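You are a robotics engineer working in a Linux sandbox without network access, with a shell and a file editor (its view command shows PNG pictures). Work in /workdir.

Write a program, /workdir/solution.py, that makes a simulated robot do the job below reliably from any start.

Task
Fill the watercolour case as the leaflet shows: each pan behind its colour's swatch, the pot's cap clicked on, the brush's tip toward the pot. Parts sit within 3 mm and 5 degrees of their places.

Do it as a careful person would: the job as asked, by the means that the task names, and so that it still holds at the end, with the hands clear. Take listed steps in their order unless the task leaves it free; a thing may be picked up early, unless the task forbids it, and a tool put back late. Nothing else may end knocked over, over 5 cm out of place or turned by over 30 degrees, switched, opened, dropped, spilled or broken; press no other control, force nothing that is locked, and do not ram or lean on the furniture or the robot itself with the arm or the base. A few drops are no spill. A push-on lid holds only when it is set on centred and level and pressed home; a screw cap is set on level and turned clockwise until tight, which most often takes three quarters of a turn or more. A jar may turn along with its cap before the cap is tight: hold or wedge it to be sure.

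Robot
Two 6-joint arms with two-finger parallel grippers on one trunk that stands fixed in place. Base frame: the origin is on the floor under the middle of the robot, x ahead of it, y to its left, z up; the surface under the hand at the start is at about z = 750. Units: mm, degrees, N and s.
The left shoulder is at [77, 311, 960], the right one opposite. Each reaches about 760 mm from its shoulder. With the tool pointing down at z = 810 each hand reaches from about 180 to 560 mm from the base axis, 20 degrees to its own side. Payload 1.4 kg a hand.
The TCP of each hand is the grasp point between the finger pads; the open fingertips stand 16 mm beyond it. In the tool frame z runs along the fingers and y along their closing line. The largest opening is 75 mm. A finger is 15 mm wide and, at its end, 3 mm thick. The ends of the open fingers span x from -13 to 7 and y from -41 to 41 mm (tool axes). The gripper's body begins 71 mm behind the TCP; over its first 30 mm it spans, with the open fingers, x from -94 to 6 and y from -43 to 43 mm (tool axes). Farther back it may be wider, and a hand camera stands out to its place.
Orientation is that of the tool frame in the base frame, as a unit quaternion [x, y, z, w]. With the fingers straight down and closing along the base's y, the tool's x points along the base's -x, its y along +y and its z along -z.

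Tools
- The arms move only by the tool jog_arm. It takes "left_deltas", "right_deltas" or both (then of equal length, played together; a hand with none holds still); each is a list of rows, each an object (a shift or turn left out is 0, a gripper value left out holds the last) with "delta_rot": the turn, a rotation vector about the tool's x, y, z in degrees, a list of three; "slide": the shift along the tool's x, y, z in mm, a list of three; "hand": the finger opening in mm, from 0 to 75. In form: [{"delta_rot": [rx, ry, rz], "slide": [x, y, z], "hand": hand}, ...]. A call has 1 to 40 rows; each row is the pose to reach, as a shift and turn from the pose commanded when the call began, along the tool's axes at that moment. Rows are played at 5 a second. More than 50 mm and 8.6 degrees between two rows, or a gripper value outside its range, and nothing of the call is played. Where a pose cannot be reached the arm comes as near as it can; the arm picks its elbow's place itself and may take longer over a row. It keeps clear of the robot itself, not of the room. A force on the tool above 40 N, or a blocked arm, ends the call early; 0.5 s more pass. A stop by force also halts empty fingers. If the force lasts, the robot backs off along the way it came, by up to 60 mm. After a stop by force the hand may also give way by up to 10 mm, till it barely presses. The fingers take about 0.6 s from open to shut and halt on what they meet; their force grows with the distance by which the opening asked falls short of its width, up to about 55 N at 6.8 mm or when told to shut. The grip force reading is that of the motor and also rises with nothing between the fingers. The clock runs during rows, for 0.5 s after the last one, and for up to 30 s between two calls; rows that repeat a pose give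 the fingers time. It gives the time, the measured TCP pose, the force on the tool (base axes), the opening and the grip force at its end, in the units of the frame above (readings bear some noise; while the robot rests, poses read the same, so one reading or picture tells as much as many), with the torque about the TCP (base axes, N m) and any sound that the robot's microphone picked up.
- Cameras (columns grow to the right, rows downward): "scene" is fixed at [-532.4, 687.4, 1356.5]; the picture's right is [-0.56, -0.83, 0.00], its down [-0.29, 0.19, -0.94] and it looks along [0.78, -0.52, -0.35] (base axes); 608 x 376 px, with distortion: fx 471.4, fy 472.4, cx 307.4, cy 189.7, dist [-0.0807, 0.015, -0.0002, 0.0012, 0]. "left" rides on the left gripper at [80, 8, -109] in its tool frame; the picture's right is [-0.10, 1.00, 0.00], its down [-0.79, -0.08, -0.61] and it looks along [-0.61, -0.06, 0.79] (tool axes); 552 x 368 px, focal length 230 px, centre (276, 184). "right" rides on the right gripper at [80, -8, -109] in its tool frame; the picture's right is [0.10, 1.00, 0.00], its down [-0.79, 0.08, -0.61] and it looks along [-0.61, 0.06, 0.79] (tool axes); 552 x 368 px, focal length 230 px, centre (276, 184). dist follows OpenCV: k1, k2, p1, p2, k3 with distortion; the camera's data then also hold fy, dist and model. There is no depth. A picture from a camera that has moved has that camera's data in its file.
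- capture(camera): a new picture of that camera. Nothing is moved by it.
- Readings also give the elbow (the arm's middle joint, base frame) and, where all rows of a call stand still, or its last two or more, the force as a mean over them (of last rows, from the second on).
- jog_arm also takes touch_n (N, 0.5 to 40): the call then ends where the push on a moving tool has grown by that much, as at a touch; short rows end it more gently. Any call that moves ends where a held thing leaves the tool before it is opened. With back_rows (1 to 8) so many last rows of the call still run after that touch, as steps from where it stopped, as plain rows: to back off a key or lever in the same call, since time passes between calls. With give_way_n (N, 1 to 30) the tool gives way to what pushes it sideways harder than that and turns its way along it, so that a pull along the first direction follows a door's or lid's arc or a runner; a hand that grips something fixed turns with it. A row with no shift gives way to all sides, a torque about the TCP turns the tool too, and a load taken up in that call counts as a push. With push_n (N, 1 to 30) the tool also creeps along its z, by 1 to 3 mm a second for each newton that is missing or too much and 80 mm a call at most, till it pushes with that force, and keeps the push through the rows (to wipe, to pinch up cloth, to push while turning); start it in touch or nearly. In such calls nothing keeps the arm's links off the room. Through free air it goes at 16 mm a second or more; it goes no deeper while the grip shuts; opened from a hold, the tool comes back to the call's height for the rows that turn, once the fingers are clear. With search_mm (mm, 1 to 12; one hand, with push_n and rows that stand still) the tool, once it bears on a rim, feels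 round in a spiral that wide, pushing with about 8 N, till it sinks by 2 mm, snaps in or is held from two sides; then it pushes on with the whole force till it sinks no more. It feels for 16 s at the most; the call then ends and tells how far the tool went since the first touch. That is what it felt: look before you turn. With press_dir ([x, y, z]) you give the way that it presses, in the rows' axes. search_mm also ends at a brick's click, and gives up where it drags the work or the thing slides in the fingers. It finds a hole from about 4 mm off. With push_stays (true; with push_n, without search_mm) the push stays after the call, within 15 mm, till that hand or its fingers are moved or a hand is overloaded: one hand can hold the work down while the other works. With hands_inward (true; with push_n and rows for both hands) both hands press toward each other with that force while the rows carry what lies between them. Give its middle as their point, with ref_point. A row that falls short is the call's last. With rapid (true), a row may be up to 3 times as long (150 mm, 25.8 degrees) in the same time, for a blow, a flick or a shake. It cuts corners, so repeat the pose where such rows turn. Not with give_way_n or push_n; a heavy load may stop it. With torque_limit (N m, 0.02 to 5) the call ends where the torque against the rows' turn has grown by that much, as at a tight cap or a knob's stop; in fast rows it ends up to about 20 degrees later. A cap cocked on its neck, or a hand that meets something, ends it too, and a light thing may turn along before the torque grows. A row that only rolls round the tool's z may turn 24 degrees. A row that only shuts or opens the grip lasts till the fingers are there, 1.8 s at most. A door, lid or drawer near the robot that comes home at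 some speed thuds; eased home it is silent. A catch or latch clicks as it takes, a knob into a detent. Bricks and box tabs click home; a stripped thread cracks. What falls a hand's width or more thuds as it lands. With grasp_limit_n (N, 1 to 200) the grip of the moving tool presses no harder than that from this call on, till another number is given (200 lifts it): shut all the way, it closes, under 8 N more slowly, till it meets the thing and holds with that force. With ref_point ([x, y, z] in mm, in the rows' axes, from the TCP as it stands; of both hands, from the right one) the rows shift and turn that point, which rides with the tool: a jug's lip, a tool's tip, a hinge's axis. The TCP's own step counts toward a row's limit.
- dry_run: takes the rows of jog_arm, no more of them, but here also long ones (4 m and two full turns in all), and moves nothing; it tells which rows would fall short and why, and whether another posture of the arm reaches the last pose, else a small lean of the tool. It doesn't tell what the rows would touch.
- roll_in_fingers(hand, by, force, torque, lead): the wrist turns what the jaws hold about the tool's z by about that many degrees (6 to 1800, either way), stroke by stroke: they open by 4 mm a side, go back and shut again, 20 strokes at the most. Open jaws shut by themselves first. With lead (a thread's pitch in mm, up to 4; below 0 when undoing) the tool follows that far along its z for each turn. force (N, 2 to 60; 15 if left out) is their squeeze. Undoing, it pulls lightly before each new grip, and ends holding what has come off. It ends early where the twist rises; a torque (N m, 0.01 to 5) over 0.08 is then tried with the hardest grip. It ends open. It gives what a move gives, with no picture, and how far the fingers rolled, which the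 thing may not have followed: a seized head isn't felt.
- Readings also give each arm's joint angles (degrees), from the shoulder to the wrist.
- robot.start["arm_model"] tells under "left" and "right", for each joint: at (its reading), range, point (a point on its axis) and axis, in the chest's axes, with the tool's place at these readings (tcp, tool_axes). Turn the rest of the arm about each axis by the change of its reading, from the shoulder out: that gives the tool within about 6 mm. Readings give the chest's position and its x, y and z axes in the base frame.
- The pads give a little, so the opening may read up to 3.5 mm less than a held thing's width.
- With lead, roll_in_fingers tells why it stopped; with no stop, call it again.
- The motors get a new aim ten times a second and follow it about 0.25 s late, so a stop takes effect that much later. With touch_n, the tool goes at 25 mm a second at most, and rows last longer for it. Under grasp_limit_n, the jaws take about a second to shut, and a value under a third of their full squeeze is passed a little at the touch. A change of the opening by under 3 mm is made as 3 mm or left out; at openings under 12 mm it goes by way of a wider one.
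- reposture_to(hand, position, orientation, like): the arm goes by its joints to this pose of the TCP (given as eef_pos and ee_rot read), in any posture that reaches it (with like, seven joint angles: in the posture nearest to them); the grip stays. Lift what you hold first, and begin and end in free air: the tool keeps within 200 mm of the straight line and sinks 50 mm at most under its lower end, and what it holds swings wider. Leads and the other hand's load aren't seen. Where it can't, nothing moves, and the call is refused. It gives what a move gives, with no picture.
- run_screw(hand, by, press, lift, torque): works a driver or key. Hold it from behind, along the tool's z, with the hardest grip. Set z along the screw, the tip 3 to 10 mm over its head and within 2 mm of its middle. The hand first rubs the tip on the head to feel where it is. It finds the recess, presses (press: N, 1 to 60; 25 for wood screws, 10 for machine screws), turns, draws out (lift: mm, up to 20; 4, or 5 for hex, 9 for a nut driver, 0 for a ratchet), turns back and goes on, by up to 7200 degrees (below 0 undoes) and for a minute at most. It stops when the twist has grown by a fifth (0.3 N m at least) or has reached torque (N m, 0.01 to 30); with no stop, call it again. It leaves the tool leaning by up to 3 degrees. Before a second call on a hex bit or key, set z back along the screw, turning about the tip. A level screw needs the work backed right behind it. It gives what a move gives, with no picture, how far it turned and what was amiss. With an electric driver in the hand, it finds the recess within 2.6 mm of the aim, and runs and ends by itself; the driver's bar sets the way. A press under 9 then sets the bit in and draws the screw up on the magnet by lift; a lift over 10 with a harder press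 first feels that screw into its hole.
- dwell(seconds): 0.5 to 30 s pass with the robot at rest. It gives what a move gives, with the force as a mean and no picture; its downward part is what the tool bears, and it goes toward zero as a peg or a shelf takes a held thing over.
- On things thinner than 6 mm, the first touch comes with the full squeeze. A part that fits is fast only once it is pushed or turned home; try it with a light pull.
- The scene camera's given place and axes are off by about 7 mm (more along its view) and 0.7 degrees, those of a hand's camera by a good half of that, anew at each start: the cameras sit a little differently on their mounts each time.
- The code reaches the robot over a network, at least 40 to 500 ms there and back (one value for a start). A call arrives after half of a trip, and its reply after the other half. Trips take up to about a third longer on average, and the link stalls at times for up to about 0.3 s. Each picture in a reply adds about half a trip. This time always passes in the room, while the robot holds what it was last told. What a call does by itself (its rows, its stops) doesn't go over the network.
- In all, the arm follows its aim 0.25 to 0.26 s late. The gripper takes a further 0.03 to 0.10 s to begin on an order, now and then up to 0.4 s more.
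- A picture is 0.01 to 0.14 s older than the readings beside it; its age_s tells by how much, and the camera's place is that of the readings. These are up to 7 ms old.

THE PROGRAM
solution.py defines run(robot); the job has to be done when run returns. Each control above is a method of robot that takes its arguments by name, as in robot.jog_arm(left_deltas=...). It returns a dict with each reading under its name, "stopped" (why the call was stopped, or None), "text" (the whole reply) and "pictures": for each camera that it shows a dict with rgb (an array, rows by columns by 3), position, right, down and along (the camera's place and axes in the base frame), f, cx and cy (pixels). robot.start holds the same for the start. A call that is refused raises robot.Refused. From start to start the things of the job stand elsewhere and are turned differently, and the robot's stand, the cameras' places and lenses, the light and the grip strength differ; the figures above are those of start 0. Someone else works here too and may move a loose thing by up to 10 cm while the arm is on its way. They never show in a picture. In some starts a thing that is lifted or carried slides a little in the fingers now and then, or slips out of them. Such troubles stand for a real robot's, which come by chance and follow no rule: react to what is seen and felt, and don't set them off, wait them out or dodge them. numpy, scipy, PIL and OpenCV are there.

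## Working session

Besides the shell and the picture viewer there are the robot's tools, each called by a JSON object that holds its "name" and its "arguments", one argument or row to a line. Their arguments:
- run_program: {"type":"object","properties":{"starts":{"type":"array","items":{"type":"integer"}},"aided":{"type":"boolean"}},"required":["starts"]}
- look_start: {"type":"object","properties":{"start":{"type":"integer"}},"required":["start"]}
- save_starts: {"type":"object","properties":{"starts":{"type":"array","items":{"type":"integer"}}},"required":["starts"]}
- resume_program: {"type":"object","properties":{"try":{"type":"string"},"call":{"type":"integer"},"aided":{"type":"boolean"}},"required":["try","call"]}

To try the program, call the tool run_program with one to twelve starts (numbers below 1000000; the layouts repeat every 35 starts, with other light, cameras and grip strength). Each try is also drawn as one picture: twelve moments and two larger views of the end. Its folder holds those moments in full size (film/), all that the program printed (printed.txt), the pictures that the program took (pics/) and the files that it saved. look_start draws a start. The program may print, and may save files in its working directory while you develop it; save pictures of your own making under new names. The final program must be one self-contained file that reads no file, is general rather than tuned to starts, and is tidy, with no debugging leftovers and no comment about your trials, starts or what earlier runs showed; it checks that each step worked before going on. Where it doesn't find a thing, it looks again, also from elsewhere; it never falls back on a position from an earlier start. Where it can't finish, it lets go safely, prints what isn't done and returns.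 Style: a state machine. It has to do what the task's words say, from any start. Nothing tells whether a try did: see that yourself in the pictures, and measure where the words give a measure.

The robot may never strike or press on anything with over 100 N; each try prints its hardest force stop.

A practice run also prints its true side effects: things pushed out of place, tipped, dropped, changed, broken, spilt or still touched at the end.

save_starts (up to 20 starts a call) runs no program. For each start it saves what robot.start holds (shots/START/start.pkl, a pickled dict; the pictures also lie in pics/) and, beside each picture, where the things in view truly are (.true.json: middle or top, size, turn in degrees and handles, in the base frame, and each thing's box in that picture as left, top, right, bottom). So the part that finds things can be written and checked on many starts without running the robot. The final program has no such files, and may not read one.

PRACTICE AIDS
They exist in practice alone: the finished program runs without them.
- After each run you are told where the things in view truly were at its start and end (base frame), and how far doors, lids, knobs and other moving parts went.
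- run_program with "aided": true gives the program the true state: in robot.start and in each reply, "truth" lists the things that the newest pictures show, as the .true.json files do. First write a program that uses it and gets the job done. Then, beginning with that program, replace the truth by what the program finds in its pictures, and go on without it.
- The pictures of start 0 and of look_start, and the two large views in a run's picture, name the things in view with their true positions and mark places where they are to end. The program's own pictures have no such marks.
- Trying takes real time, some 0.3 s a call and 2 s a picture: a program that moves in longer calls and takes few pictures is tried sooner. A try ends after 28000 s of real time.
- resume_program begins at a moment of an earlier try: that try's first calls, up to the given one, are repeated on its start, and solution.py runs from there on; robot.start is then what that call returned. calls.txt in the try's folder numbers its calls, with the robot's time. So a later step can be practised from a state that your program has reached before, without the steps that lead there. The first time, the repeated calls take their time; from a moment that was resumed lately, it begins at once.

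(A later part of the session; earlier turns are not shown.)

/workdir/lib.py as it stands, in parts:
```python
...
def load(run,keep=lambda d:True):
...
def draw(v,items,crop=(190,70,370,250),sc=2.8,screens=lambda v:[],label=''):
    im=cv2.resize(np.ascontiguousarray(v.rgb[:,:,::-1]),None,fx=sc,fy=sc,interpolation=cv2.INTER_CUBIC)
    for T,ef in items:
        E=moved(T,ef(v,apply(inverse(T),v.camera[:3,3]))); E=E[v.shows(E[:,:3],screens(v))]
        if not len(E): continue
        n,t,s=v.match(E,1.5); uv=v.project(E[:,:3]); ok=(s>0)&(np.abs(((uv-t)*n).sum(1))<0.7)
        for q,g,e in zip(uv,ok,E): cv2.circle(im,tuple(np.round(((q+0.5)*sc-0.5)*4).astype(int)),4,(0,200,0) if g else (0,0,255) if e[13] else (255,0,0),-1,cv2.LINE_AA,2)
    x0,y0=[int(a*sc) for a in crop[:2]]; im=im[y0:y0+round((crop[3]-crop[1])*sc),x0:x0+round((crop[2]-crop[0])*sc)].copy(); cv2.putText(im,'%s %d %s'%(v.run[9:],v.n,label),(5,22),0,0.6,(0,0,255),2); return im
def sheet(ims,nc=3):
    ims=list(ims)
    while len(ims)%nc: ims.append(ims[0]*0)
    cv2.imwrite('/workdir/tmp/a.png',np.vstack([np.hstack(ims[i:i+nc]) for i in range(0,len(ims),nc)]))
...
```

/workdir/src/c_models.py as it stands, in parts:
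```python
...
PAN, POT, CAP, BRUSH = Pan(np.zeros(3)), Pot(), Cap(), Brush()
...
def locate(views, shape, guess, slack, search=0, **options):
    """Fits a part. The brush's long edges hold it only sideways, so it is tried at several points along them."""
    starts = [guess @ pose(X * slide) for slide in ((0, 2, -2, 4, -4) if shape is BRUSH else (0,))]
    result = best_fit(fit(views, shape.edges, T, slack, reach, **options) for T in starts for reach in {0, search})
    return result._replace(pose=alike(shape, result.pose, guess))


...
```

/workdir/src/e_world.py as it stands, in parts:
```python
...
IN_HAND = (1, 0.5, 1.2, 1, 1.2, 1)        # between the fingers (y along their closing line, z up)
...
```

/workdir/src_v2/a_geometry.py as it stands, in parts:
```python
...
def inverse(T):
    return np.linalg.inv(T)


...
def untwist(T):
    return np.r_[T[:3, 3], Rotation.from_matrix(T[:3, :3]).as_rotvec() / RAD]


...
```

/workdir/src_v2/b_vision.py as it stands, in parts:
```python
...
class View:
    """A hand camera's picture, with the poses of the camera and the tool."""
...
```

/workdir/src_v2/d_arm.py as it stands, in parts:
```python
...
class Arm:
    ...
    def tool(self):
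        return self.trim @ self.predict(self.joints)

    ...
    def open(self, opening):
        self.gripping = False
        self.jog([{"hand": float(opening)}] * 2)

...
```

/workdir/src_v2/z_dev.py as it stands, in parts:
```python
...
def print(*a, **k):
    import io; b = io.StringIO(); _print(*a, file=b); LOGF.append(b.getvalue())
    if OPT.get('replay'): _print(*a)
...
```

{"name": "run_program", "arguments": {
  "starts": [106,107,112,31,78,79,103,17],
  "aided": true
}}

```text
start 106: the program ran to its end; ended at 318 s after 126 calls; force stops 0; side effects: none; picture: runs/022_start106/film.png
truly, at the start (base frame, mm): yellow paint pan middle [570.0, -195.0, 769.0], turned -93.0 degrees; beige paint pan middle [490.0, 262.0, 769.0], turned -89.0 degrees; orange paint pan middle [493.0, -348.0, 769.0], turned 13.0 degrees; red paint pan middle [570.0, 329.0, 769.0], turned -83.0 degrees; pink paint pan middle [490.0, 195.0, 769.0], turned -100.0 degrees; purple paint pan middle [570.0, -262.0, 769.0], turned -82.0 degrees; blue paint pan middle [570.0, 262.0, 769.0], turned -94.0 degrees; teal paint pan middle [570.0, -329.0, 769.0], turned -92.0 degrees; green paint pan middle [490.0, -195.0, 769.0], turned -88.0 degrees; brown paint pan middle [570.0, 195.0, 769.0], turned -84.0 degrees; grey paint pan middle [490.0, -262.0, 769.0], turned -98.0 degrees; black paint pan middle [490.0, 329.0, 769.0], turned -99.0 degrees; water pot middle [660.0, -215.0, 782.0], turned -90.0 degrees; mop brush middle [670.0, 257.0, 778.0], turned 54.0 degrees; pot cap middle [660.0, -300.0, 767.0], turned -90.0 degrees; blue t-shirt middle [442.0, 791.0, 760.0], its own corners (two of the hem, then the upper outer ends) [[242.0, 942.0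, 752.0], [265.0, 630.0, 752.0], [555.0, 579.0, 754.0], [539.0, 964.0, 751.0]], the middle of its top edge [550.0, 791.0, 752.0], 56% lying open
truly, at the end (base frame, mm): yellow paint pan middle [570.0, -195.0, 769.0], turned -93.0 degrees; beige paint pan middle [490.0, 262.0, 769.0], turned -89.0 degrees; orange paint pan middle [493.0, -348.0, 769.0], turned 13.0 degrees; red paint pan middle [570.0, 329.0, 769.0], turned -83.0 degrees; pink paint pan middle [490.0, 195.0, 769.0], turned -100.0 degrees; purple paint pan middle [570.0, -262.0, 769.0], turned -82.0 degrees; blue paint pan middle [570.0, 262.0, 769.0], turned -94.0 degrees; teal paint pan middle [570.0, -329.0, 769.0], turned -92.0 degrees; green paint pan middle [490.0, -195.0, 769.0], turned -88.0 degrees; brown paint pan middle [570.0, 195.0, 769.0], turned -84.0 degrees; grey paint pan middle [490.0, -262.0, 769.0], turned -98.0 degrees; black paint pan middle [490.0, 329.0, 769.0], turned -99.0 degrees; water pot middle [660.0, -215.0, 782.0], turned -90.0 degrees; mop brush middle [640.0, -7.0, 786.0], turned 180.0 degrees; pot cap middle [660.0, -300.0, 767.0], turned -90.0 degrees
Not done: yellow pan, beige pan, orange pan, red pan, pink pan, purple pan, blue pan, teal pan, green pan, brown pan, grey pan, black pan, water pot, calls 126 pics 50 cpu 63 troubles 0

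start 107: the program ran to its end; ended at 179 s after 78 calls; force stops 0; side effects: none; picture: runs/022_start107/film.png
truly, at the start (base frame, mm): yellow paint pan middle [520.0, -345.0, 769.0], turned -93.0 degrees; beige paint pan middle [440.0, 112.0, 769.0], turned -89.0 degrees; orange paint pan middle [440.0, -479.0, 769.0], turned -87.0 degrees; red paint pan middle [505.0, 169.0, 769.0], turned 160.0 degrees; pink paint pan middle [440.0, 45.0, 769.0], turned -100.0 degrees; purple paint pan middle [520.0, -412.0, 769.0], turned -82.0 degrees; blue paint pan middle [520.0, 112.0, 769.0], turned -94.0 degrees; teal paint pan middle [520.0, -479.0, 769.0], turned -92.0 degrees; green paint pan middle [428.0, -332.0, 769.0], turned 105.0 degrees; brown paint pan middle [520.0, 45.0, 769.0], turned -84.0 degrees; grey paint pan middle [427.0, -395.0, 769.0], turned 59.0 degrees; black paint pan middle [440.0, 179.0, 769.0], turned -99.0 degrees; water pot middle [610.0, -365.0, 782.0], turned -90.0 degrees; mop brush middle [620.0, 107.0, 778.0], turned 54.0 degrees; pot cap middle [610.0, -450.0, 767.0], turned -90.0 degrees; watercolour case middle [520.0, -150.0, 775.0], turned -90.0 degrees
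truly, at the end (base frame, mm): yellow paint pan middle [520.0, -345.0, 769.0], turned -93.0 degrees; beige paint pan middle [440.0, 112.0, 769.0], turned -89.0 degrees; orange paint pan middle [440.0, -479.0, 769.0], turned -87.0 degrees; red paint pan middle [505.0, 169.0, 769.0], turned 160.0 degrees; pink paint pan middle [440.0, 45.0, 769.0], turned -100.0 degrees; purple paint pan middle [520.0, -412.0, 769.0], turned -82.0 degrees; blue paint pan middle [520.0, 112.0, 769.0], turned -94.0 degrees; teal paint pan middle [520.0, -479.0, 769.0], turned -92.0 degrees; green paint pan middle [428.0, -332.0, 769.0], turned 105.0 degrees; brown paint pan middle [520.0, 45.0, 769.0], turned -84.0 degrees; grey paint pan middle [427.0, -395.0, 769.0], turned 59.0 degrees; black paint pan middle [440.0, 179.0, 769.0], turned -99.0 degrees; water pot middle [610.0, -365.0, 782.0], turned -90.0 degrees; mop brush middle [590.0, -158.0, 786.0], turned 0.0 degrees; pot cap middle [610.0, -450.0, 767.0], turned -90.0 degrees; blue t-shirt middle [392.0, 641.0, 760.0], its own corners (two of the hem, then the upper outer ends) [[192.0, 792.0, 752.0], [215.0, 480.0, 752.0], [505.0, 429.0, 754.0], [489.0, 814.0, 751.0]], the middle of its top edge [500.0, 641.0, 752.0], 56% lying open
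Not done: yellow pan, beige pan, orange pan, red pan, pink pan, purple pan, blue pan, teal pan, green pan, brown pan, grey pan, black pan, water pot, calls 78 pics 32 cpu 30 troubles 0

start 112: the program ran to its end; ended at 307 s after 118 calls; force stops 0; side effects: none; picture: runs/022_start112/film.png
truly, at the start (base frame, mm): yellow paint pan middle [520.0, -245.0, 769.0], turned -93.0 degrees; beige paint pan middle [440.0, 212.0, 769.0], turned -89.0 degrees; orange paint pan middle [440.0, -379.0, 769.0], turned -87.0 degrees; red paint pan middle [510.0, 286.0, 769.0], turned -51.0 degrees; pink paint pan middle [423.0, 136.0, 769.0], turned 69.0 degrees; purple paint pan middle [520.0, -312.0, 769.0], turned -82.0 degrees; blue paint pan middle [520.0, 212.0, 769.0], turned -94.0 degrees; teal paint pan middle [500.0, -396.0, 769.0], turned 92.0 degrees; green paint pan middle [440.0, -245.0, 769.0], turned -88.0 degrees; brown paint pan middle [520.0, 145.0, 769.0], turned -84.0 degrees; grey paint pan middle [440.0, -312.0, 769.0], turned -98.0 degrees; black paint pan middle [440.0, 279.0, 769.0], turned -99.0 degrees; water pot middle [610.0, -265.0, 782.0], turned -90.0 degrees; mop brush middle [620.0, 207.0, 778.0], turned 54.0 degrees; pot cap middle [610.0, -350.0, 767.0], turned -90.0 degrees; blue t-shirt middle [392.0, 741.0, 760.0], its own corners (two of the hem, then the upper outer ends) [[192.0, 892.0, 752.0], [215.0, 580.0, 752.0], [504.0, 529.0, 754.0], [489.0, 914.0, 751.0]], the middle of its top edge [500.0, 742.0, 752.0], 56% lying open
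truly, at the end (base frame, mm): yellow paint pan middle [520.0, -245.0, 769.0], turned -93.0 degrees; beige paint pan middle [440.0, 212.0, 769.0], turned -89.0 degrees; orange paint pan middle [440.0, -379.0, 769.0], turned -87.0 degrees; red paint pan middle [510.0, 286.0, 769.0], turned -51.0 degrees; pink paint pan middle [423.0, 136.0, 769.0], turned 69.0 degrees; purple paint pan middle [520.0, -312.0, 769.0], turned -82.0 degrees; blue paint pan middle [520.0, 212.0, 769.0], turned -94.0 degrees; teal paint pan middle [500.0, -396.0, 769.0], turned 92.0 degrees; green paint pan middle [440.0, -245.0, 769.0], turned -88.0 degrees; brown paint pan middle [520.0, 145.0, 769.0], turned -84.0 degrees; grey paint pan middle [440.0, -312.0, 769.0], turned -98.0 degrees; black paint pan middle [440.0, 279.0, 769.0], turned -99.0 degrees; water pot middle [610.0, -265.0, 782.0], turned -90.0 degrees; mop brush middle [590.0, -57.0, 786.0], turned 0.0 degrees; pot cap middle [610.0, -350.0, 767.0], turned -90.0 degrees; blue t-shirt middle [392.0, 741.0, 760.0], its own corners (two of the hem, then the upper outer ends) [[192.0, 892.0, 752.0], [215.0, 580.0, 752.0], [504.0, 529.0, 754.0], [489.0, 914.0, 751.0]], the middle of its top edge [500.0, 742.0, 752.0], 56% lying open
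Not done: yellow pan, beige pan, orange pan, red pan, pink pan, purple pan, blue pan, teal pan, green pan, brown pan, grey pan, black pan, water pot, calls 118 pics 48 cpu 64 troubles 0

start 31: the program ran to its end; ended at 158 s after 68 calls; force stops 0; side effects: none; picture: runs/022_start31/film.png
truly, at the start (base frame, mm): yellow paint pan middle [520.0, -145.0, 769.0], turned -93.0 degrees; beige paint pan middle [441.0, 299.0, 769.0], turned -159.0 degrees; orange paint pan middle [459.0, -280.0, 769.0], turned -82.0 degrees; red paint pan middle [524.0, 365.0, 769.0], turned -162.0 degrees; pink paint pan middle [440.0, 245.0, 769.0], turned -100.0 degrees; purple paint pan middle [520.0, -212.0, 769.0], turned -82.0 degrees; blue paint pan middle [520.0, 312.0, 769.0], turned -94.0 degrees; teal paint pan middle [520.0, -279.0, 769.0], turned -92.0 degrees; green paint pan middle [456.0, -127.0, 769.0], turned 44.0 degrees; brown paint pan middle [520.0, 245.0, 769.0], turned -84.0 degrees; grey paint pan middle [440.0, -212.0, 769.0], turned -98.0 degrees; black paint pan middle [440.0, 379.0, 769.0], turned -99.0 degrees; water pot middle [603.0, -150.0, 782.0], turned 78.0 degrees; mop brush middle [620.0, 307.0, 778.0], turned 54.0 degrees; pot cap middle [610.0, -250.0, 767.0], turned -90.0 degrees
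truly, at the end (base frame, mm): yellow paint pan middle [520.0, -145.0, 769.0], turned -93.0 degrees; beige paint pan middle [441.0, 299.0, 769.0], turned -159.0 degrees; orange paint pan middle [459.0, -280.0, 769.0], turned -82.0 degrees; red paint pan middle [524.0, 365.0, 769.0], turned -162.0 degrees; pink paint pan middle [440.0, 245.0, 769.0], turned -100.0 degrees; purple paint pan middle [520.0, -212.0, 769.0], turned -82.0 degrees; blue paint pan middle [520.0, 312.0, 769.0], turned -94.0 degrees; teal paint pan middle [520.0, -279.0, 769.0], turned -92.0 degrees; green paint pan middle [456.0, -127.0, 769.0], turned 44.0 degrees; brown paint pan middle [520.0, 245.0, 769.0], turned -84.0 degrees; grey paint pan middle [440.0, -212.0, 769.0], turned -98.0 degrees; black paint pan middle [440.0, 379.0, 769.0], turned -99.0 degrees; water pot middle [603.0, -150.0, 782.0], turned 78.0 degrees; mop brush middle [590.0, 43.0, 786.0], turned 180.0 degrees; pot cap middle [610.0, -250.0, 767.0], turned -90.0 degrees
Not done: yellow pan, beige pan, orange pan, red pan, pink pan, purple pan, blue pan, teal pan, green pan, brown pan, grey pan, black pan, water pot, calls 68 pics 28 cpu 29 troubles 0

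start 78: the program ran to its end; ended at 561 s after 239 calls; force stops 0; side effects: none; picture: runs/022_start78/film.png
truly, at the start (base frame, mm): yellow paint pan middle [520.0, -195.0, 769.0], turned -93.0 degrees; beige paint pan middle [450.0, 246.0, 769.0], turned -163.0 degrees; orange paint pan middle [440.0, -329.0, 769.0], turned -87.0 degrees; red paint pan middle [520.0, 329.0, 769.0], turned -83.0 degrees; pink paint pan middle [432.0, 185.0, 769.0], turned 75.0 degrees; purple paint pan middle [504.0, -269.0, 769.0], turned -37.0 degrees; blue paint pan middle [520.0, 262.0, 769.0], turned -94.0 degrees; teal paint pan middle [520.0, -329.0, 769.0], turned -92.0 degrees; green paint pan middle [440.0, -195.0, 769.0], turned -88.0 degrees; brown paint pan middle [503.0, 191.0, 769.0], turned 179.0 degrees; grey paint pan middle [440.0, -262.0, 769.0], turned -98.0 degrees; black paint pan middle [440.0, 329.0, 769.0], turned -99.0 degrees; water pot middle [610.0, -215.0, 782.0], turned -90.0 degrees; mop brush middle [620.0, 257.0, 778.0], turned 54.0 degrees; pot cap middle [610.0, -300.0, 767.0], turned -90.0 degrees; watercolour case middle [520.0, 0.0, 775.0], turned -90.0 degrees
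truly, at the end (base frame, mm): yellow paint pan middle [520.0, -195.0, 769.0], turned -93.0 degrees; beige paint pan middle [450.0, 246.0, 769.0], turned -163.0 degrees; orange paint pan middle [440.0, -329.0, 769.0], turned -87.0 degrees; red paint pan middle [520.0, 329.0, 769.0], turned -83.0 degrees; pink paint pan middle [432.0, 185.0, 769.0], turned 75.0 degrees; purple paint pan middle [504.0, -269.0, 769.0], turned -37.0 degrees; blue paint pan middle [520.0, 262.0, 769.0], turned -94.0 degrees; teal paint pan middle [520.0, -329.0, 769.0], turned -92.0 degrees; green paint pan middle [440.0, -195.0, 769.0], turned -88.0 degrees; brown paint pan middle [503.0, 191.0, 769.0], turned 179.0 degrees; grey paint pan middle [440.0, -262.0, 769.0], turned -98.0 degrees; black paint pan middle [440.0, 329.0, 769.0], turned -99.0 degrees; water pot middle [610.0, -215.0, 782.0], turned -90.0 degrees; mop brush middle [590.0, -9.0, 786.0], turned 180.0 degrees; pot cap middle [610.0, -300.0, 767.0], turned -90.0 degrees; blue t-shirt middle [392.0, 791.0, 760.0], its own corners (two of the hem, then the upper outer ends) [[192.0, 942.0, 752.0], [215.0, 630.0, 752.0], [504.0, 579.0, 754.0], [489.0, 964.0, 751.0]], the middle of its top edge [500.0, 792.0, 752.0], 56% lying open
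Not done: yellow pan, beige pan, orange pan, red pan, pink pan, purple pan, blue pan, teal pan, green pan, brown pan, grey pan, black pan, water pot, calls 239 pics 100 cpu 161 troubles 0

start 79: the program ran to its end; ended at 573 s after 224 calls; force stops 0; side effects: none; picture: runs/022_start79/film.png
truly, at the start (base frame, mm): yellow paint pan middle [520.0, -195.0, 769.0], turned -93.0 degrees; beige paint pan middle [440.0, 262.0, 769.0], turned -89.0 degrees; orange paint pan middle [440.0, -329.0, 769.0], turned -87.0 degrees; red paint pan middle [520.0, 329.0, 769.0], turned -83.0 degrees; pink paint pan middle [440.0, 195.0, 769.0], turned -100.0 degrees; purple paint pan middle [520.0, -262.0, 769.0], turned -82.0 degrees; blue paint pan middle [520.0, 262.0, 769.0], turned -94.0 degrees; teal paint pan middle [520.0, -329.0, 769.0], turned -92.0 degrees; green paint pan middle [440.0, -195.0, 769.0], turned -88.0 degrees; brown paint pan middle [500.0, 211.0, 769.0], turned 93.0 degrees; grey paint pan middle [421.0, -247.0, 769.0], turned -65.0 degrees; black paint pan middle [440.0, 349.0, 769.0], turned 156.0 degrees; water pot middle [610.0, -215.0, 782.0], turned -90.0 degrees; mop brush middle [620.0, 257.0, 778.0], turned 54.0 degrees; pot cap middle [610.0, -300.0, 767.0], turned -90.0 degrees; blue t-shirt middle [392.0, 791.0, 760.0], its own corners (two of the hem, then the upper outer ends) [[192.0, 942.0, 752.0], [215.0, 630.0, 752.0], [505.0, 579.0, 754.0], [489.0, 964.0, 751.0]], the middle of its top edge [500.0, 791.0, 752.0], 56% lying open
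truly, at the end (base frame, mm): yellow paint pan middle [520.0, -195.0, 769.0], turned -93.0 degrees; beige paint pan middle [440.0, 262.0, 769.0], turned -89.0 degrees; orange paint pan middle [440.0, -329.0, 769.0], turned -87.0 degrees; red paint pan middle [520.0, 329.0, 769.0], turned -83.0 degrees; pink paint pan middle [440.0, 195.0, 769.0], turned -100.0 degrees; purple paint pan middle [520.0, -262.0, 769.0], turned -82.0 degrees; blue paint pan middle [520.0, 262.0, 769.0], turned -94.0 degrees; teal paint pan middle [520.0, -329.0, 769.0], turned -92.0 degrees; green paint pan middle [440.0, -195.0, 769.0], turned -88.0 degrees; brown paint pan middle [500.0, 211.0, 769.0], turned 93.0 degrees; grey paint pan middle [421.0, -247.0, 769.0], turned -65.0 degrees; black paint pan middle [440.0, 349.0, 769.0], turned 156.0 degrees; water pot middle [610.0, -215.0, 782.0], turned -90.0 degrees; mop brush middle [361.0, -15.0, 756.0], turned -178.0 degrees; pot cap middle [610.0, -300.0, 767.0], turned -90.0 degrees
Not done: yellow pan, beige pan, orange pan, red pan, pink pan, purple pan, blue pan, teal pan, green pan, brown pan, grey pan, black pan, water pot, calls 224 pics 90 cpu 165 troubles 0

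start 103: the program ran to its end; ended at 153 s after 74 calls; force stops 0; side effects: none; picture: runs/022_start103/film.png
truly, at the start (base frame, mm): yellow paint pan middle [520.0, -345.0, 769.0], turned -93.0 degrees; beige paint pan middle [440.0, 112.0, 769.0], turned -89.0 degrees; orange paint pan middle [421.0, -474.0, 769.0], turned -19.0 degrees; red paint pan middle [515.0, 198.0, 769.0], turned -16.0 degrees; pink paint pan middle [432.0, 28.0, 769.0], turned 137.0 degrees; purple paint pan middle [520.0, -412.0, 769.0], turned -82.0 degrees; blue paint pan middle [520.0, 112.0, 769.0], turned -94.0 degrees; teal paint pan middle [521.0, -487.0, 769.0], turned 72.0 degrees; green paint pan middle [422.0, -340.0, 769.0], turned -172.0 degrees; brown paint pan middle [512.0, 29.0, 769.0], turned 150.0 degrees; grey paint pan middle [440.0, -412.0, 769.0], turned -98.0 degrees; black paint pan middle [440.0, 179.0, 769.0], turned -99.0 degrees; water pot middle [610.0, -365.0, 782.0], turned -90.0 degrees; mop brush middle [620.0, 107.0, 778.0], turned 53.0 degrees; pot cap middle [610.0, -450.0, 767.0], turned -90.0 degrees; blue t-shirt middle [392.0, 641.0, 760.0], its own corners (two of the hem, then the upper outer ends) [[192.0, 792.0, 752.0], [215.0, 480.0, 752.0], [505.0, 429.0, 754.0], [489.0, 814.0, 751.0]], the middle of its top edge [500.0, 641.0, 752.0], 56% lying open
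truly, at the end (base frame, mm): yellow paint pan middle [520.0, -345.0, 769.0], turned -93.0 degrees; beige paint pan middle [440.0, 112.0, 769.0], turned -89.0 degrees; orange paint pan middle [421.0, -474.0, 769.0], turned -19.0 degrees; red paint pan middle [515.0, 198.0, 769.0], turned -16.0 degrees; pink paint pan middle [432.0, 28.0, 769.0], turned 137.0 degrees; purple paint pan middle [520.0, -412.0, 769.0], turned -82.0 degrees; blue paint pan middle [520.0, 112.0, 769.0], turned -94.0 degrees; teal paint pan middle [521.0, -487.0, 769.0], turned 72.0 degrees; green paint pan middle [422.0, -340.0, 769.0], turned -172.0 degrees; brown paint pan middle [512.0, 29.0, 769.0], turned 150.0 degrees; grey paint pan middle [440.0, -412.0, 769.0], turned -98.0 degrees; black paint pan middle [440.0, 179.0, 769.0], turned -99.0 degrees; water pot middle [610.0, -365.0, 782.0], turned -90.0 degrees; mop brush middle [590.0, -157.0, 786.0], turned 180.0 degrees; pot cap middle [610.0, -450.0, 767.0], turned -90.0 degrees; blue t-shirt middle [392.0, 641.0, 760.0], its own corners (two of the hem, then the upper outer ends) [[192.0, 792.0, 752.0], [215.0, 480.0, 752.0], [505.0, 429.0, 754.0], [489.0, 814.0, 751.0]], the middle of its top edge [500.0, 641.0, 752.0], 56% lying open
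Not done: yellow pan, beige pan, orange pan, red pan, pink pan, purple pan, blue pan, teal pan, green pan, brown pan, grey pan, black pan, water pot, calls 74 pics 30 cpu 27 troubles 0

start 17: the program ran to its end; ended at 171 s after 75 calls; force stops 0; side effects: none; picture: runs/022_start17/film.png
truly, at the start (base frame, mm): yellow paint pan middle [570.0, -195.0, 769.0], turned -93.0 degrees; beige paint pan middle [480.0, 258.0, 769.0], turned -165.0 degrees; orange paint pan middle [490.0, -329.0, 769.0], turned -87.0 degrees; red paint pan middle [561.0, 330.0, 769.0], turned -159.0 degrees; pink paint pan middle [490.0, 195.0, 769.0], turned -100.0 degrees; purple paint pan middle [570.0, -262.0, 769.0], turned -82.0 degrees; blue paint pan middle [577.0, 269.0, 769.0], turned 148.0 degrees; teal paint pan middle [570.0, -329.0, 769.0], turned -92.0 degrees; green paint pan middle [490.0, -195.0, 769.0], turned -88.0 degrees; brown paint pan middle [570.0, 195.0, 769.0], turned -84.0 degrees; grey paint pan middle [490.0, -262.0, 769.0], turned -98.0 degrees; black paint pan middle [490.0, 329.0, 769.0], turned -99.0 degrees; water pot middle [666.0, -222.0, 782.0], turned 177.0 degrees; mop brush middle [670.0, 257.0, 778.0], turned 55.0 degrees; pot cap middle [660.0, -300.0, 767.0], turned -90.0 degrees; watercolour case middle [570.0, 0.0, 775.0], turned -90.0 degrees
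truly, at the end (base frame, mm): yellow paint pan middle [570.0, -195.0, 769.0], turned -93.0 degrees; beige paint pan middle [480.0, 258.0, 769.0], turned -165.0 degrees; orange paint pan middle [490.0, -329.0, 769.0], turned -87.0 degrees; red paint pan middle [561.0, 330.0, 769.0], turned -159.0 degrees; pink paint pan middle [490.0, 195.0, 769.0], turned -100.0 degrees; purple paint pan middle [570.0, -262.0, 769.0], turned -82.0 degrees; blue paint pan middle [577.0, 269.0, 769.0], turned 148.0 degrees; teal paint pan middle [570.0, -329.0, 769.0], turned -92.0 degrees; green paint pan middle [490.0, -195.0, 769.0], turned -88.0 degrees; brown paint pan middle [570.0, 195.0, 769.0], turned -84.0 degrees; grey paint pan middle [490.0, -262.0, 769.0], turned -98.0 degrees; black paint pan middle [490.0, 329.0, 769.0], turned -99.0 degrees; water pot middle [666.0, -222.0, 782.0], turned 177.0 degrees; mop brush middle [640.0, -6.0, 786.0], turned 180.0 degrees; pot cap middle [660.0, -300.0, 767.0], turned -90.0 degrees
Not done: yellow pan, beige pan, orange pan, red pan, pink pan, purple pan, blue pan, teal pan, green pan, brown pan, grey pan, black pan, water pot, calls 75 pics 30 cpu 29 troubles 0
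```

```bash
cd /workdir && awk '/PLAN brush/{p=1} p' runs/022_start79/log.txt | cut -c1-175 | head -64; echo; awk '/PLAN brush/{p=1} p' runs/022_start112/log.txt | cut -c1-175 | head -44
```

```text
== PLAN brush left cost 1.1 pitch 4 open 24  -25.0 16.0 32.0 cpu 12.9
== PICK brush #39 t 81.6
   #42 none q0.82 s0.05 reloc [100.4 257.6 8.2 -90.1] t0 q0.95/0.66 fz7.8 miss [2.1 2.5 45.7] 
   #44 none q0.89 s0.06 reloc [100.5 258.3 8.1 -90.1] t0 q0.85/0.59 fz7.8 miss [0.7 0.2 16.9] 
   #46 none q0.86 s0.06 reloc [100.7 256.4 7.8 -90.1] t0 q0.81/0.41 fz7.3 miss [-0.8 -0.8 0.1] 
   #48 A1.0 q0.82 s0.05 hold [-0.8 0.1 -0.1] q0.67/0.36 w 8.8 
== PUT brush #49 t 117.6
   #51 A4.1 q0.81 s0.23 hold [-0.5 -0.4 -0.4] q0.77/0.35 at [-3.7 1.9 14.6 -0.1 0.3 -0.3] 
   #53 A2.3 q0.79 s0.24 hold [-0.5 -0.4 -0.3] q0.79/0.40 at [2.0 0.3 12.6 -0.1 0.2 0.3] 
   #55 A1.6 q0.81 s0.24 hold [-0.8 0.0 -0.1] q0.75/0.34 at [0.0 1.8 10.1 -0.2 0.3 0.2] 
   #57 A1.3 q0.83 s0.24 hold [-0.5 -0.4 -0.4] q0.77/0.42 at [1.2 0.9 14.3 -0.1 0.1 0.4] 
   #59 A0.3 q0.82 s0.24 hold [-0.9 0.0 -0.1] q0.77/0.40 at [0.7 0.4 13.8 -0.4 0.1 0.3] 
   #61 A0.6 q0.81 s0.25 hold [-0.5 -0.4 -0.4] q0.77/0.41 at [-1.0 1.0 13.3 0.1 0.3 0.4] 
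put: the case is not where it was
== RECOVER brush #63 t 141.2
   #66 A1.4 q0.95 s0.72
== PUT brush #66 t 148.9
   #68 A4.4 q0.81 s0.25 hold [-0.5 -0.4 -0.4] q0.79/0.44 at [-0.7 3.4 20.5 -1.0 0.2 0.4] 
   #70 A0.5 q0.83 s0.23 hold [-0.5 -0.4 -0.4] q0.77/0.38 at [0.2 0.5 12.3 -0.1 0.2 -0.2] 
put: the case is not where it was
== RECOVER brush #72 t 161.2
== SET_ASIDE brush #73 t 163.9
   #80 A0.5 q0.91 s0.36 reloc [-157.6 -13.7 -12.6 -88.4] t0 q0.99/0.60 fz-11.4 err[-0.6 0.3 0.0] TILT89
== PLAN brush left cost 1.7 pitch 4 open 24  -25.0 0.0 40.0 cpu 21.2
== PICK brush #80 t 176.2
   #82 A0.9 q0.96 s0.40 reloc [-157.8 -13.8 -12.6 -88.4] t0 q0.98/0.56 fz-7.3 miss [-0.1 -1.6 45.8] err[-0.8 0.2 0.0] TILT89
   #84 A1.9 q0.91 s0.34 reloc [-157.8 -13.8 -12.5 -88.4] t0 q0.88/0.50 fz-12.1 miss [-1.7 -2.0 17.5] err[-0.8 0.2 0.1] TILT89
   #86 A0.7 q0.94 s0.31 reloc [-157.8 -13.6 -13.0 -88.5] t0 q0.76/0.33 fz-13.1 miss [-1.8 -1.3 2.0] err[-0.8 0.4 -0.4] TILT89
   #88 A0.4 q0.92 s0.29 reloc [-157.8 -13.6 -13.0 -88.5] t0 q0.72/0.32 fz-13.2 miss [-0.2 1.5 -0.4] err[-0.8 0.4 -0.4] TILT89
   #90 A0.8 q0.92 s0.29 reloc [-157.7 -13.6 -13.0 -88.5] t0 q0.75/0.33 fz-13.2 miss [1.1 0.6 -0.2] err[-0.7 0.4 -0.4] TILT89
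   #92 A0.6 q0.91 s0.28 SLIP [0.7 -0.6 0.7] q0.65/0.28 w 8.8 err[-0.5 0.7 -0.3] TILT89
== PUT brush #93 t 217.3
put: the case is not where it was
== RECOVER brush #95 t 221.4
   #98 A1.7 q0.96 s0.73
== PUT brush #98 t 229.8
   #100 A4.3 q0.81 s0.24 hold [0.8 -0.3 0.0] q0.78/0.43 at [0.4 3.5 18.7 0.1 0.3 0.5] err[0.3 0.0 -0.3] TILT90
put: the case is not where it was
== RECOVER brush #102 t 238.6
== SET_ASIDE brush #103 t 241.7
   #110 A0.6 q0.93 s0.37 reloc [-159.9 -12.0 -12.5 -88.3] t0 q0.96/0.58 fz-11.5 err[-0.9 0.0 0.1] TILT89
== PLAN brush left cost 1.6 pitch 4 open 24  -25.0 0.0 40.0 cpu 26.5
== PICK brush #110 t 253.9
   #112 A0.8 q0.94 s0.40 reloc [-159.9 -12.0 -12.6 -88.3] t0 q0.99/0.57 fz-7.5 miss [0.2 -0.3 45.6] err[-0.9 0.0 0.0] TILT89
   #114 A1.1 q0.91 s0.34 reloc [-159.8 -12.1 -12.6 -88.3] t0 q0.89/0.49 fz-12.2 miss [-0.9 -0.8 18.9] err[-0.8 -0.1 0.0] TILT89
   #116 A0.9 q0.92 s0.29 reloc [-159.8 -11.8 -13.1 -88.4] t0 q0.85/0.40 fz-13.6 miss [-1.8 -0.7 0.3] err[-0.8 0.2 -0.5] TILT89
   #118 A0.1 q0.91 s0.29 SLIP [-2.0 -0.7 0.1] q0.60/0.26 w 8.8 err[-0.4 0.1 0.1] TILT89
== PUT brush #119 t 295.9
put: the case is not where it was
== RECOVER brush #121 t 300.0
   #124 A1.1 q0.95 s0.72
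== PUT brush #124 t 308.1
   #126 A4.8 q0.81 s0.23 hold [-2.0 -0.1 -0.4] q0.66/0.31 at [-0.1 2.2 18.8 -0.5 0.5 0.3] err[-0.1 -0.3 -1.2] TILT90
put: the case is not where it was
== RECOVER brush #128 t 316.9
== SET_ASIDE brush #129 t 319.8
   #136 A2.3 q0.93 s0.38 reloc [-156.3 -14.3 -12.7 -87.6] t0 q0.97/0.57 fz-11.4 err[-0.3 0.7 -0.1] TILT89
== PLAN brush left cost 1.7 pitch 4 open 24  -25.0 0.0 40.0 cpu 18.4
== PICK brush #136 t 332.2
   #138 A1.5 q0.94 s0.40 reloc [-156.2 -3.9 -3.1 -87.8] t0 q0.76/0.46 fz-7.5 miss [9.4 0.0 35.3] err[-0.2 11.1 9.5] TILT89
   #140 A0.2 q0.94 s0.40 reloc [-156.2 -2.0 -3.1 -87.8] t0 q0.68/0.40 fz-8.7 miss [1.6 2.0 17.4] err[-0.2 13.0 9.5] TILT89
   #142 A0.3 q0.93 s0.35 reloc [-156.3 -14.1 -13.0 -87.7] t0 q0.82/0.39 fz-10.2 miss [-11.0 -0.9 11.2] err[-0.3 0.9 -0.4] TILT89
   #144 A2.3 q0.93 s0.31 reloc [-156.2 -14.3 -13.1 -87.7] t0 q0.74/0.32 fz-13.6 miss [-5.2 -1.5 1.8] err[-0.2 0.7 -0.5] TILT89
   #146 A0.3 q0.92 s0.30 reloc [-156.2 -14.2 -13.1 -87.6] t0 q0.78/0.34 fz-13.4 miss [-2.5 -1.6 0.5] err[-0.2 0.8 -0.5] TILT89

== PLAN brush left cost 1.4 pitch 4 open 24  -25.0 24.0 48.0 cpu 10.6
== PICK brush #39 t 86.3
   #42 none q0.85 s0.05 reloc [101.1 257.6 8.3 -90.1] t0 q0.89/0.67 fz7.9 miss [3.8 -0.2 49.3] 
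   #44 none q0.82 s0.03 reloc [101.2 258.9 8.4 -90.0] t0 q0.87/0.61 fz8.2 miss [0.9 1.4 16.1] 
   #46 none q0.00 s0.00 reloc [101.5 258.9 7.8 -89.8] t0 q0.78/0.44 fz7.4 miss [-0.8 -0.9 0.0] 
   #48 none q0.00 s0.00 SLIP [-1.4 -1.2 1.0] q0.69/0.35 w 8.8 
== PUT brush #49 t 121.1
   #51 A2.9 q0.80 s0.14 hold [-1.2 -1.1 0.2] q0.69/0.39 at [0.5 3.2 20.3 0.3 0.0 0.3] 
put: the case is not where it was
== RECOVER brush #53 t 129.5
   #56 A1.6 q0.94 s0.66
== PUT brush #56 t 137.8
   #58 A3.7 q0.84 s0.14 SLIP [-1.5 -0.5 1.7] q0.67/0.35 at [-0.4 2.6 19.4 -1.4 -0.1 -1.2] 
   #60 A0.8 q0.80 s0.12 SLIP [-1.7 0.1 2.2] q0.66/0.38 at [1.1 -0.5 13.2 0.0 -0.8 -0.7] 
   #62 A0.4 q0.85 s0.12 SLIP [-1.7 0.5 2.5] q0.60/0.32 at [1.6 -0.5 13.6 -0.6 -0.9 -0.4] 
put: the case is not where it was
== RECOVER brush #64 t 154.3
== SET_ASIDE brush #65 t 157.3
   #72 A1.7 q0.91 s0.39 reloc [-158.0 39.9 -12.6 -90.0] t0 q0.92/0.58 fz-15.0 err[0.0 -0.1 0.0] TILT89
== PLAN brush left cost 1.8 pitch 4 open 24  -25.0 0.0 48.0 cpu 22.1
== PICK brush #72 t 170.2
   #74 A0.8 q0.92 s0.41 reloc [-158.0 39.9 -12.6 -90.0] t0 q0.92/0.60 fz-11.8 miss [-0.1 0.5 44.6] err[0.0 -0.1 0.0] TILT89
   #76 A1.6 q0.90 s0.38 reloc [-158.0 39.8 -12.5 -90.0] t0 q0.88/0.56 fz-12.2 miss [-0.8 -1.7 18.3] err[0.0 -0.2 0.1] TILT89
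   #78 A1.0 q0.89 s0.31 reloc [-157.8 39.9 -12.7 -89.9] t0 q0.70/0.37 fz-13.8 miss [-1.2 -0.5 0.2] err[0.2 -0.1 -0.1] TILT89
   #80 A0.3 q0.89 s0.31 SLIP [-1.5 0.3 0.8] q0.62/0.28 w 8.8 err[-0.6 -0.4 -0.5] TILT89
== PUT brush #81 t 208.7
put: the case is not where it was
== RECOVER brush #83 t 212.9
   #86 A1.3 q0.94 s0.66
== PUT brush #86 t 221.3
   #88 A4.9 q0.85 s0.14 SLIP [-1.6 1.3 1.6] q0.62/0.33 at [0.4 4.3 18.9 -0.8 -0.1 0.0] err[0.4 -0.2 -0.1] TILT90
   #90 A0.6 q0.82 s0.12 SLIP [-1.7 2.0 2.1] q0.66/0.38 at [1.2 0.1 13.3 -0.7 -0.7 -0.9] err[0.2 -1.5 -0.7] TILT91
   #92 A0.9 q0.84 s0.12 SLIP [-1.8 2.4 2.4] q0.64/0.36 at [1.7 0.4 13.2 -0.6 -0.8 -0.5] err[0.7 -1.1 -0.8] TILT91
   #94 A0.7 q0.82 s0.12 SLIP [-1.9 2.8 2.7] q0.48/0.28 at [0.2 0.7 10.6 -0.8 -0.6 -0.9] err[1.2 -0.8 -0.4] TILT91
   #96 A0.7 q0.80 s0.12 SLIP [-1.9 2.8 2.8] q0.64/0.36 at [0.7 -0.6 13.9 -1.3 -0.6 -0.2] err[1.7 -1.1 -1.1] TILT91
   #98 A0.7 q0.84 s0.13 SLIP [-1.9 2.8 2.8] q0.68/0.39 at [0.3 -1.7 13.9 -0.3 -1.0 -0.2] err[1.3 -1.2 -1.1] TILT92
   #100 A1.2 q0.85 s0.10 SLIP [-1.9 2.7 2.7] q0.60/0.30 at [-1.4 0.4 2.8 -0.2 -0.3 0.4] err[1.6 -1.1 -0.2] TILT92
== CHECK brush #103 t 255.5
   #108 A1.3 q0.95 s0.37 SITS NOT brush [-0.5 -1.3 1.9 0.0 -1.8 -1.9] q0.92/0.60 seated 0.57 askew 0.53 err[-1.3 -1.0 1.9] TILT90
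   #110 A2.5 q0.95 s0.31 sits brush [-1.6 0.3 0.1 0.0 -0.1 -0.3] q0.88/0.56 seated 0.58 askew 0.56 err[0.3 0.1 0.1] TILT90
== REVIEW brush #110 t 276.8
   #112 A0.8 q0.97 s0.66
   #116 A0.7 q0.97 s0.63
== FINISH brush #116 t 296.9
```

```bash
cd /workdir && cat > tmp/b2.py <<'E'
exec(open('/workdir/lib.py').read())
ims=[]
for run,ns in (('022_start79',(48,57,92)),('022_start112',(60,94,80))):
  V=load(run,lambda d:d['n'] in ns)
  for n,v in V.items():
    T=v.tool@v.d['hold']
    r=locate([v],BRUSH,T,IN_HAND); print(n,untwist(inverse(T)@r.pose),r[1:])
    ims.append(draw(v,[(r.pose,BRUSH.edges)],crop=(200,0,380,290),sc=3,screens=View.hand))
sheet(ims,3)
E
OMP_NUM_THREADS=1 python tmp/b2.py
```

```text
48 [-0.7  -0.04 -0.32 -0.   -0.11  0.2 ] (np.float64(0.8235294117647058), np.float64(0.4421052631578947), np.float64(0.48119804551717543))
57 [-0.06 -0.02  0.03  0.   -0.05  0.01] (np.float64(0.9411764705882353), np.float64(0.5052631578947369), np.float64(0.5280566369750068))
92 [ 0.11  0.04  0.   -0.    0.01 -0.16] (np.float64(0.8), np.float64(0.42105263157894735), np.float64(0.3957195043742681))
60 [-0.01  0.02 -0.24  0.    0.3   0.02] (np.float64(0.8235294117647058), np.float64(0.4421052631578947), np.float64(0.5184034189766978))
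80 [-0.15 -0.04 -0.36 -0.    0.08 -0.12] (np.float64(0.7735849056603774), np.float64(0.43157894736842106), np.float64(0.38934942222083807))
94 [ 0.02  0.13 -0.25  0.    0.19  0.09] (np.float64(0.6037735849056604), np.float64(0.3368421052631579), np.float64(0.37491070921577774))
```

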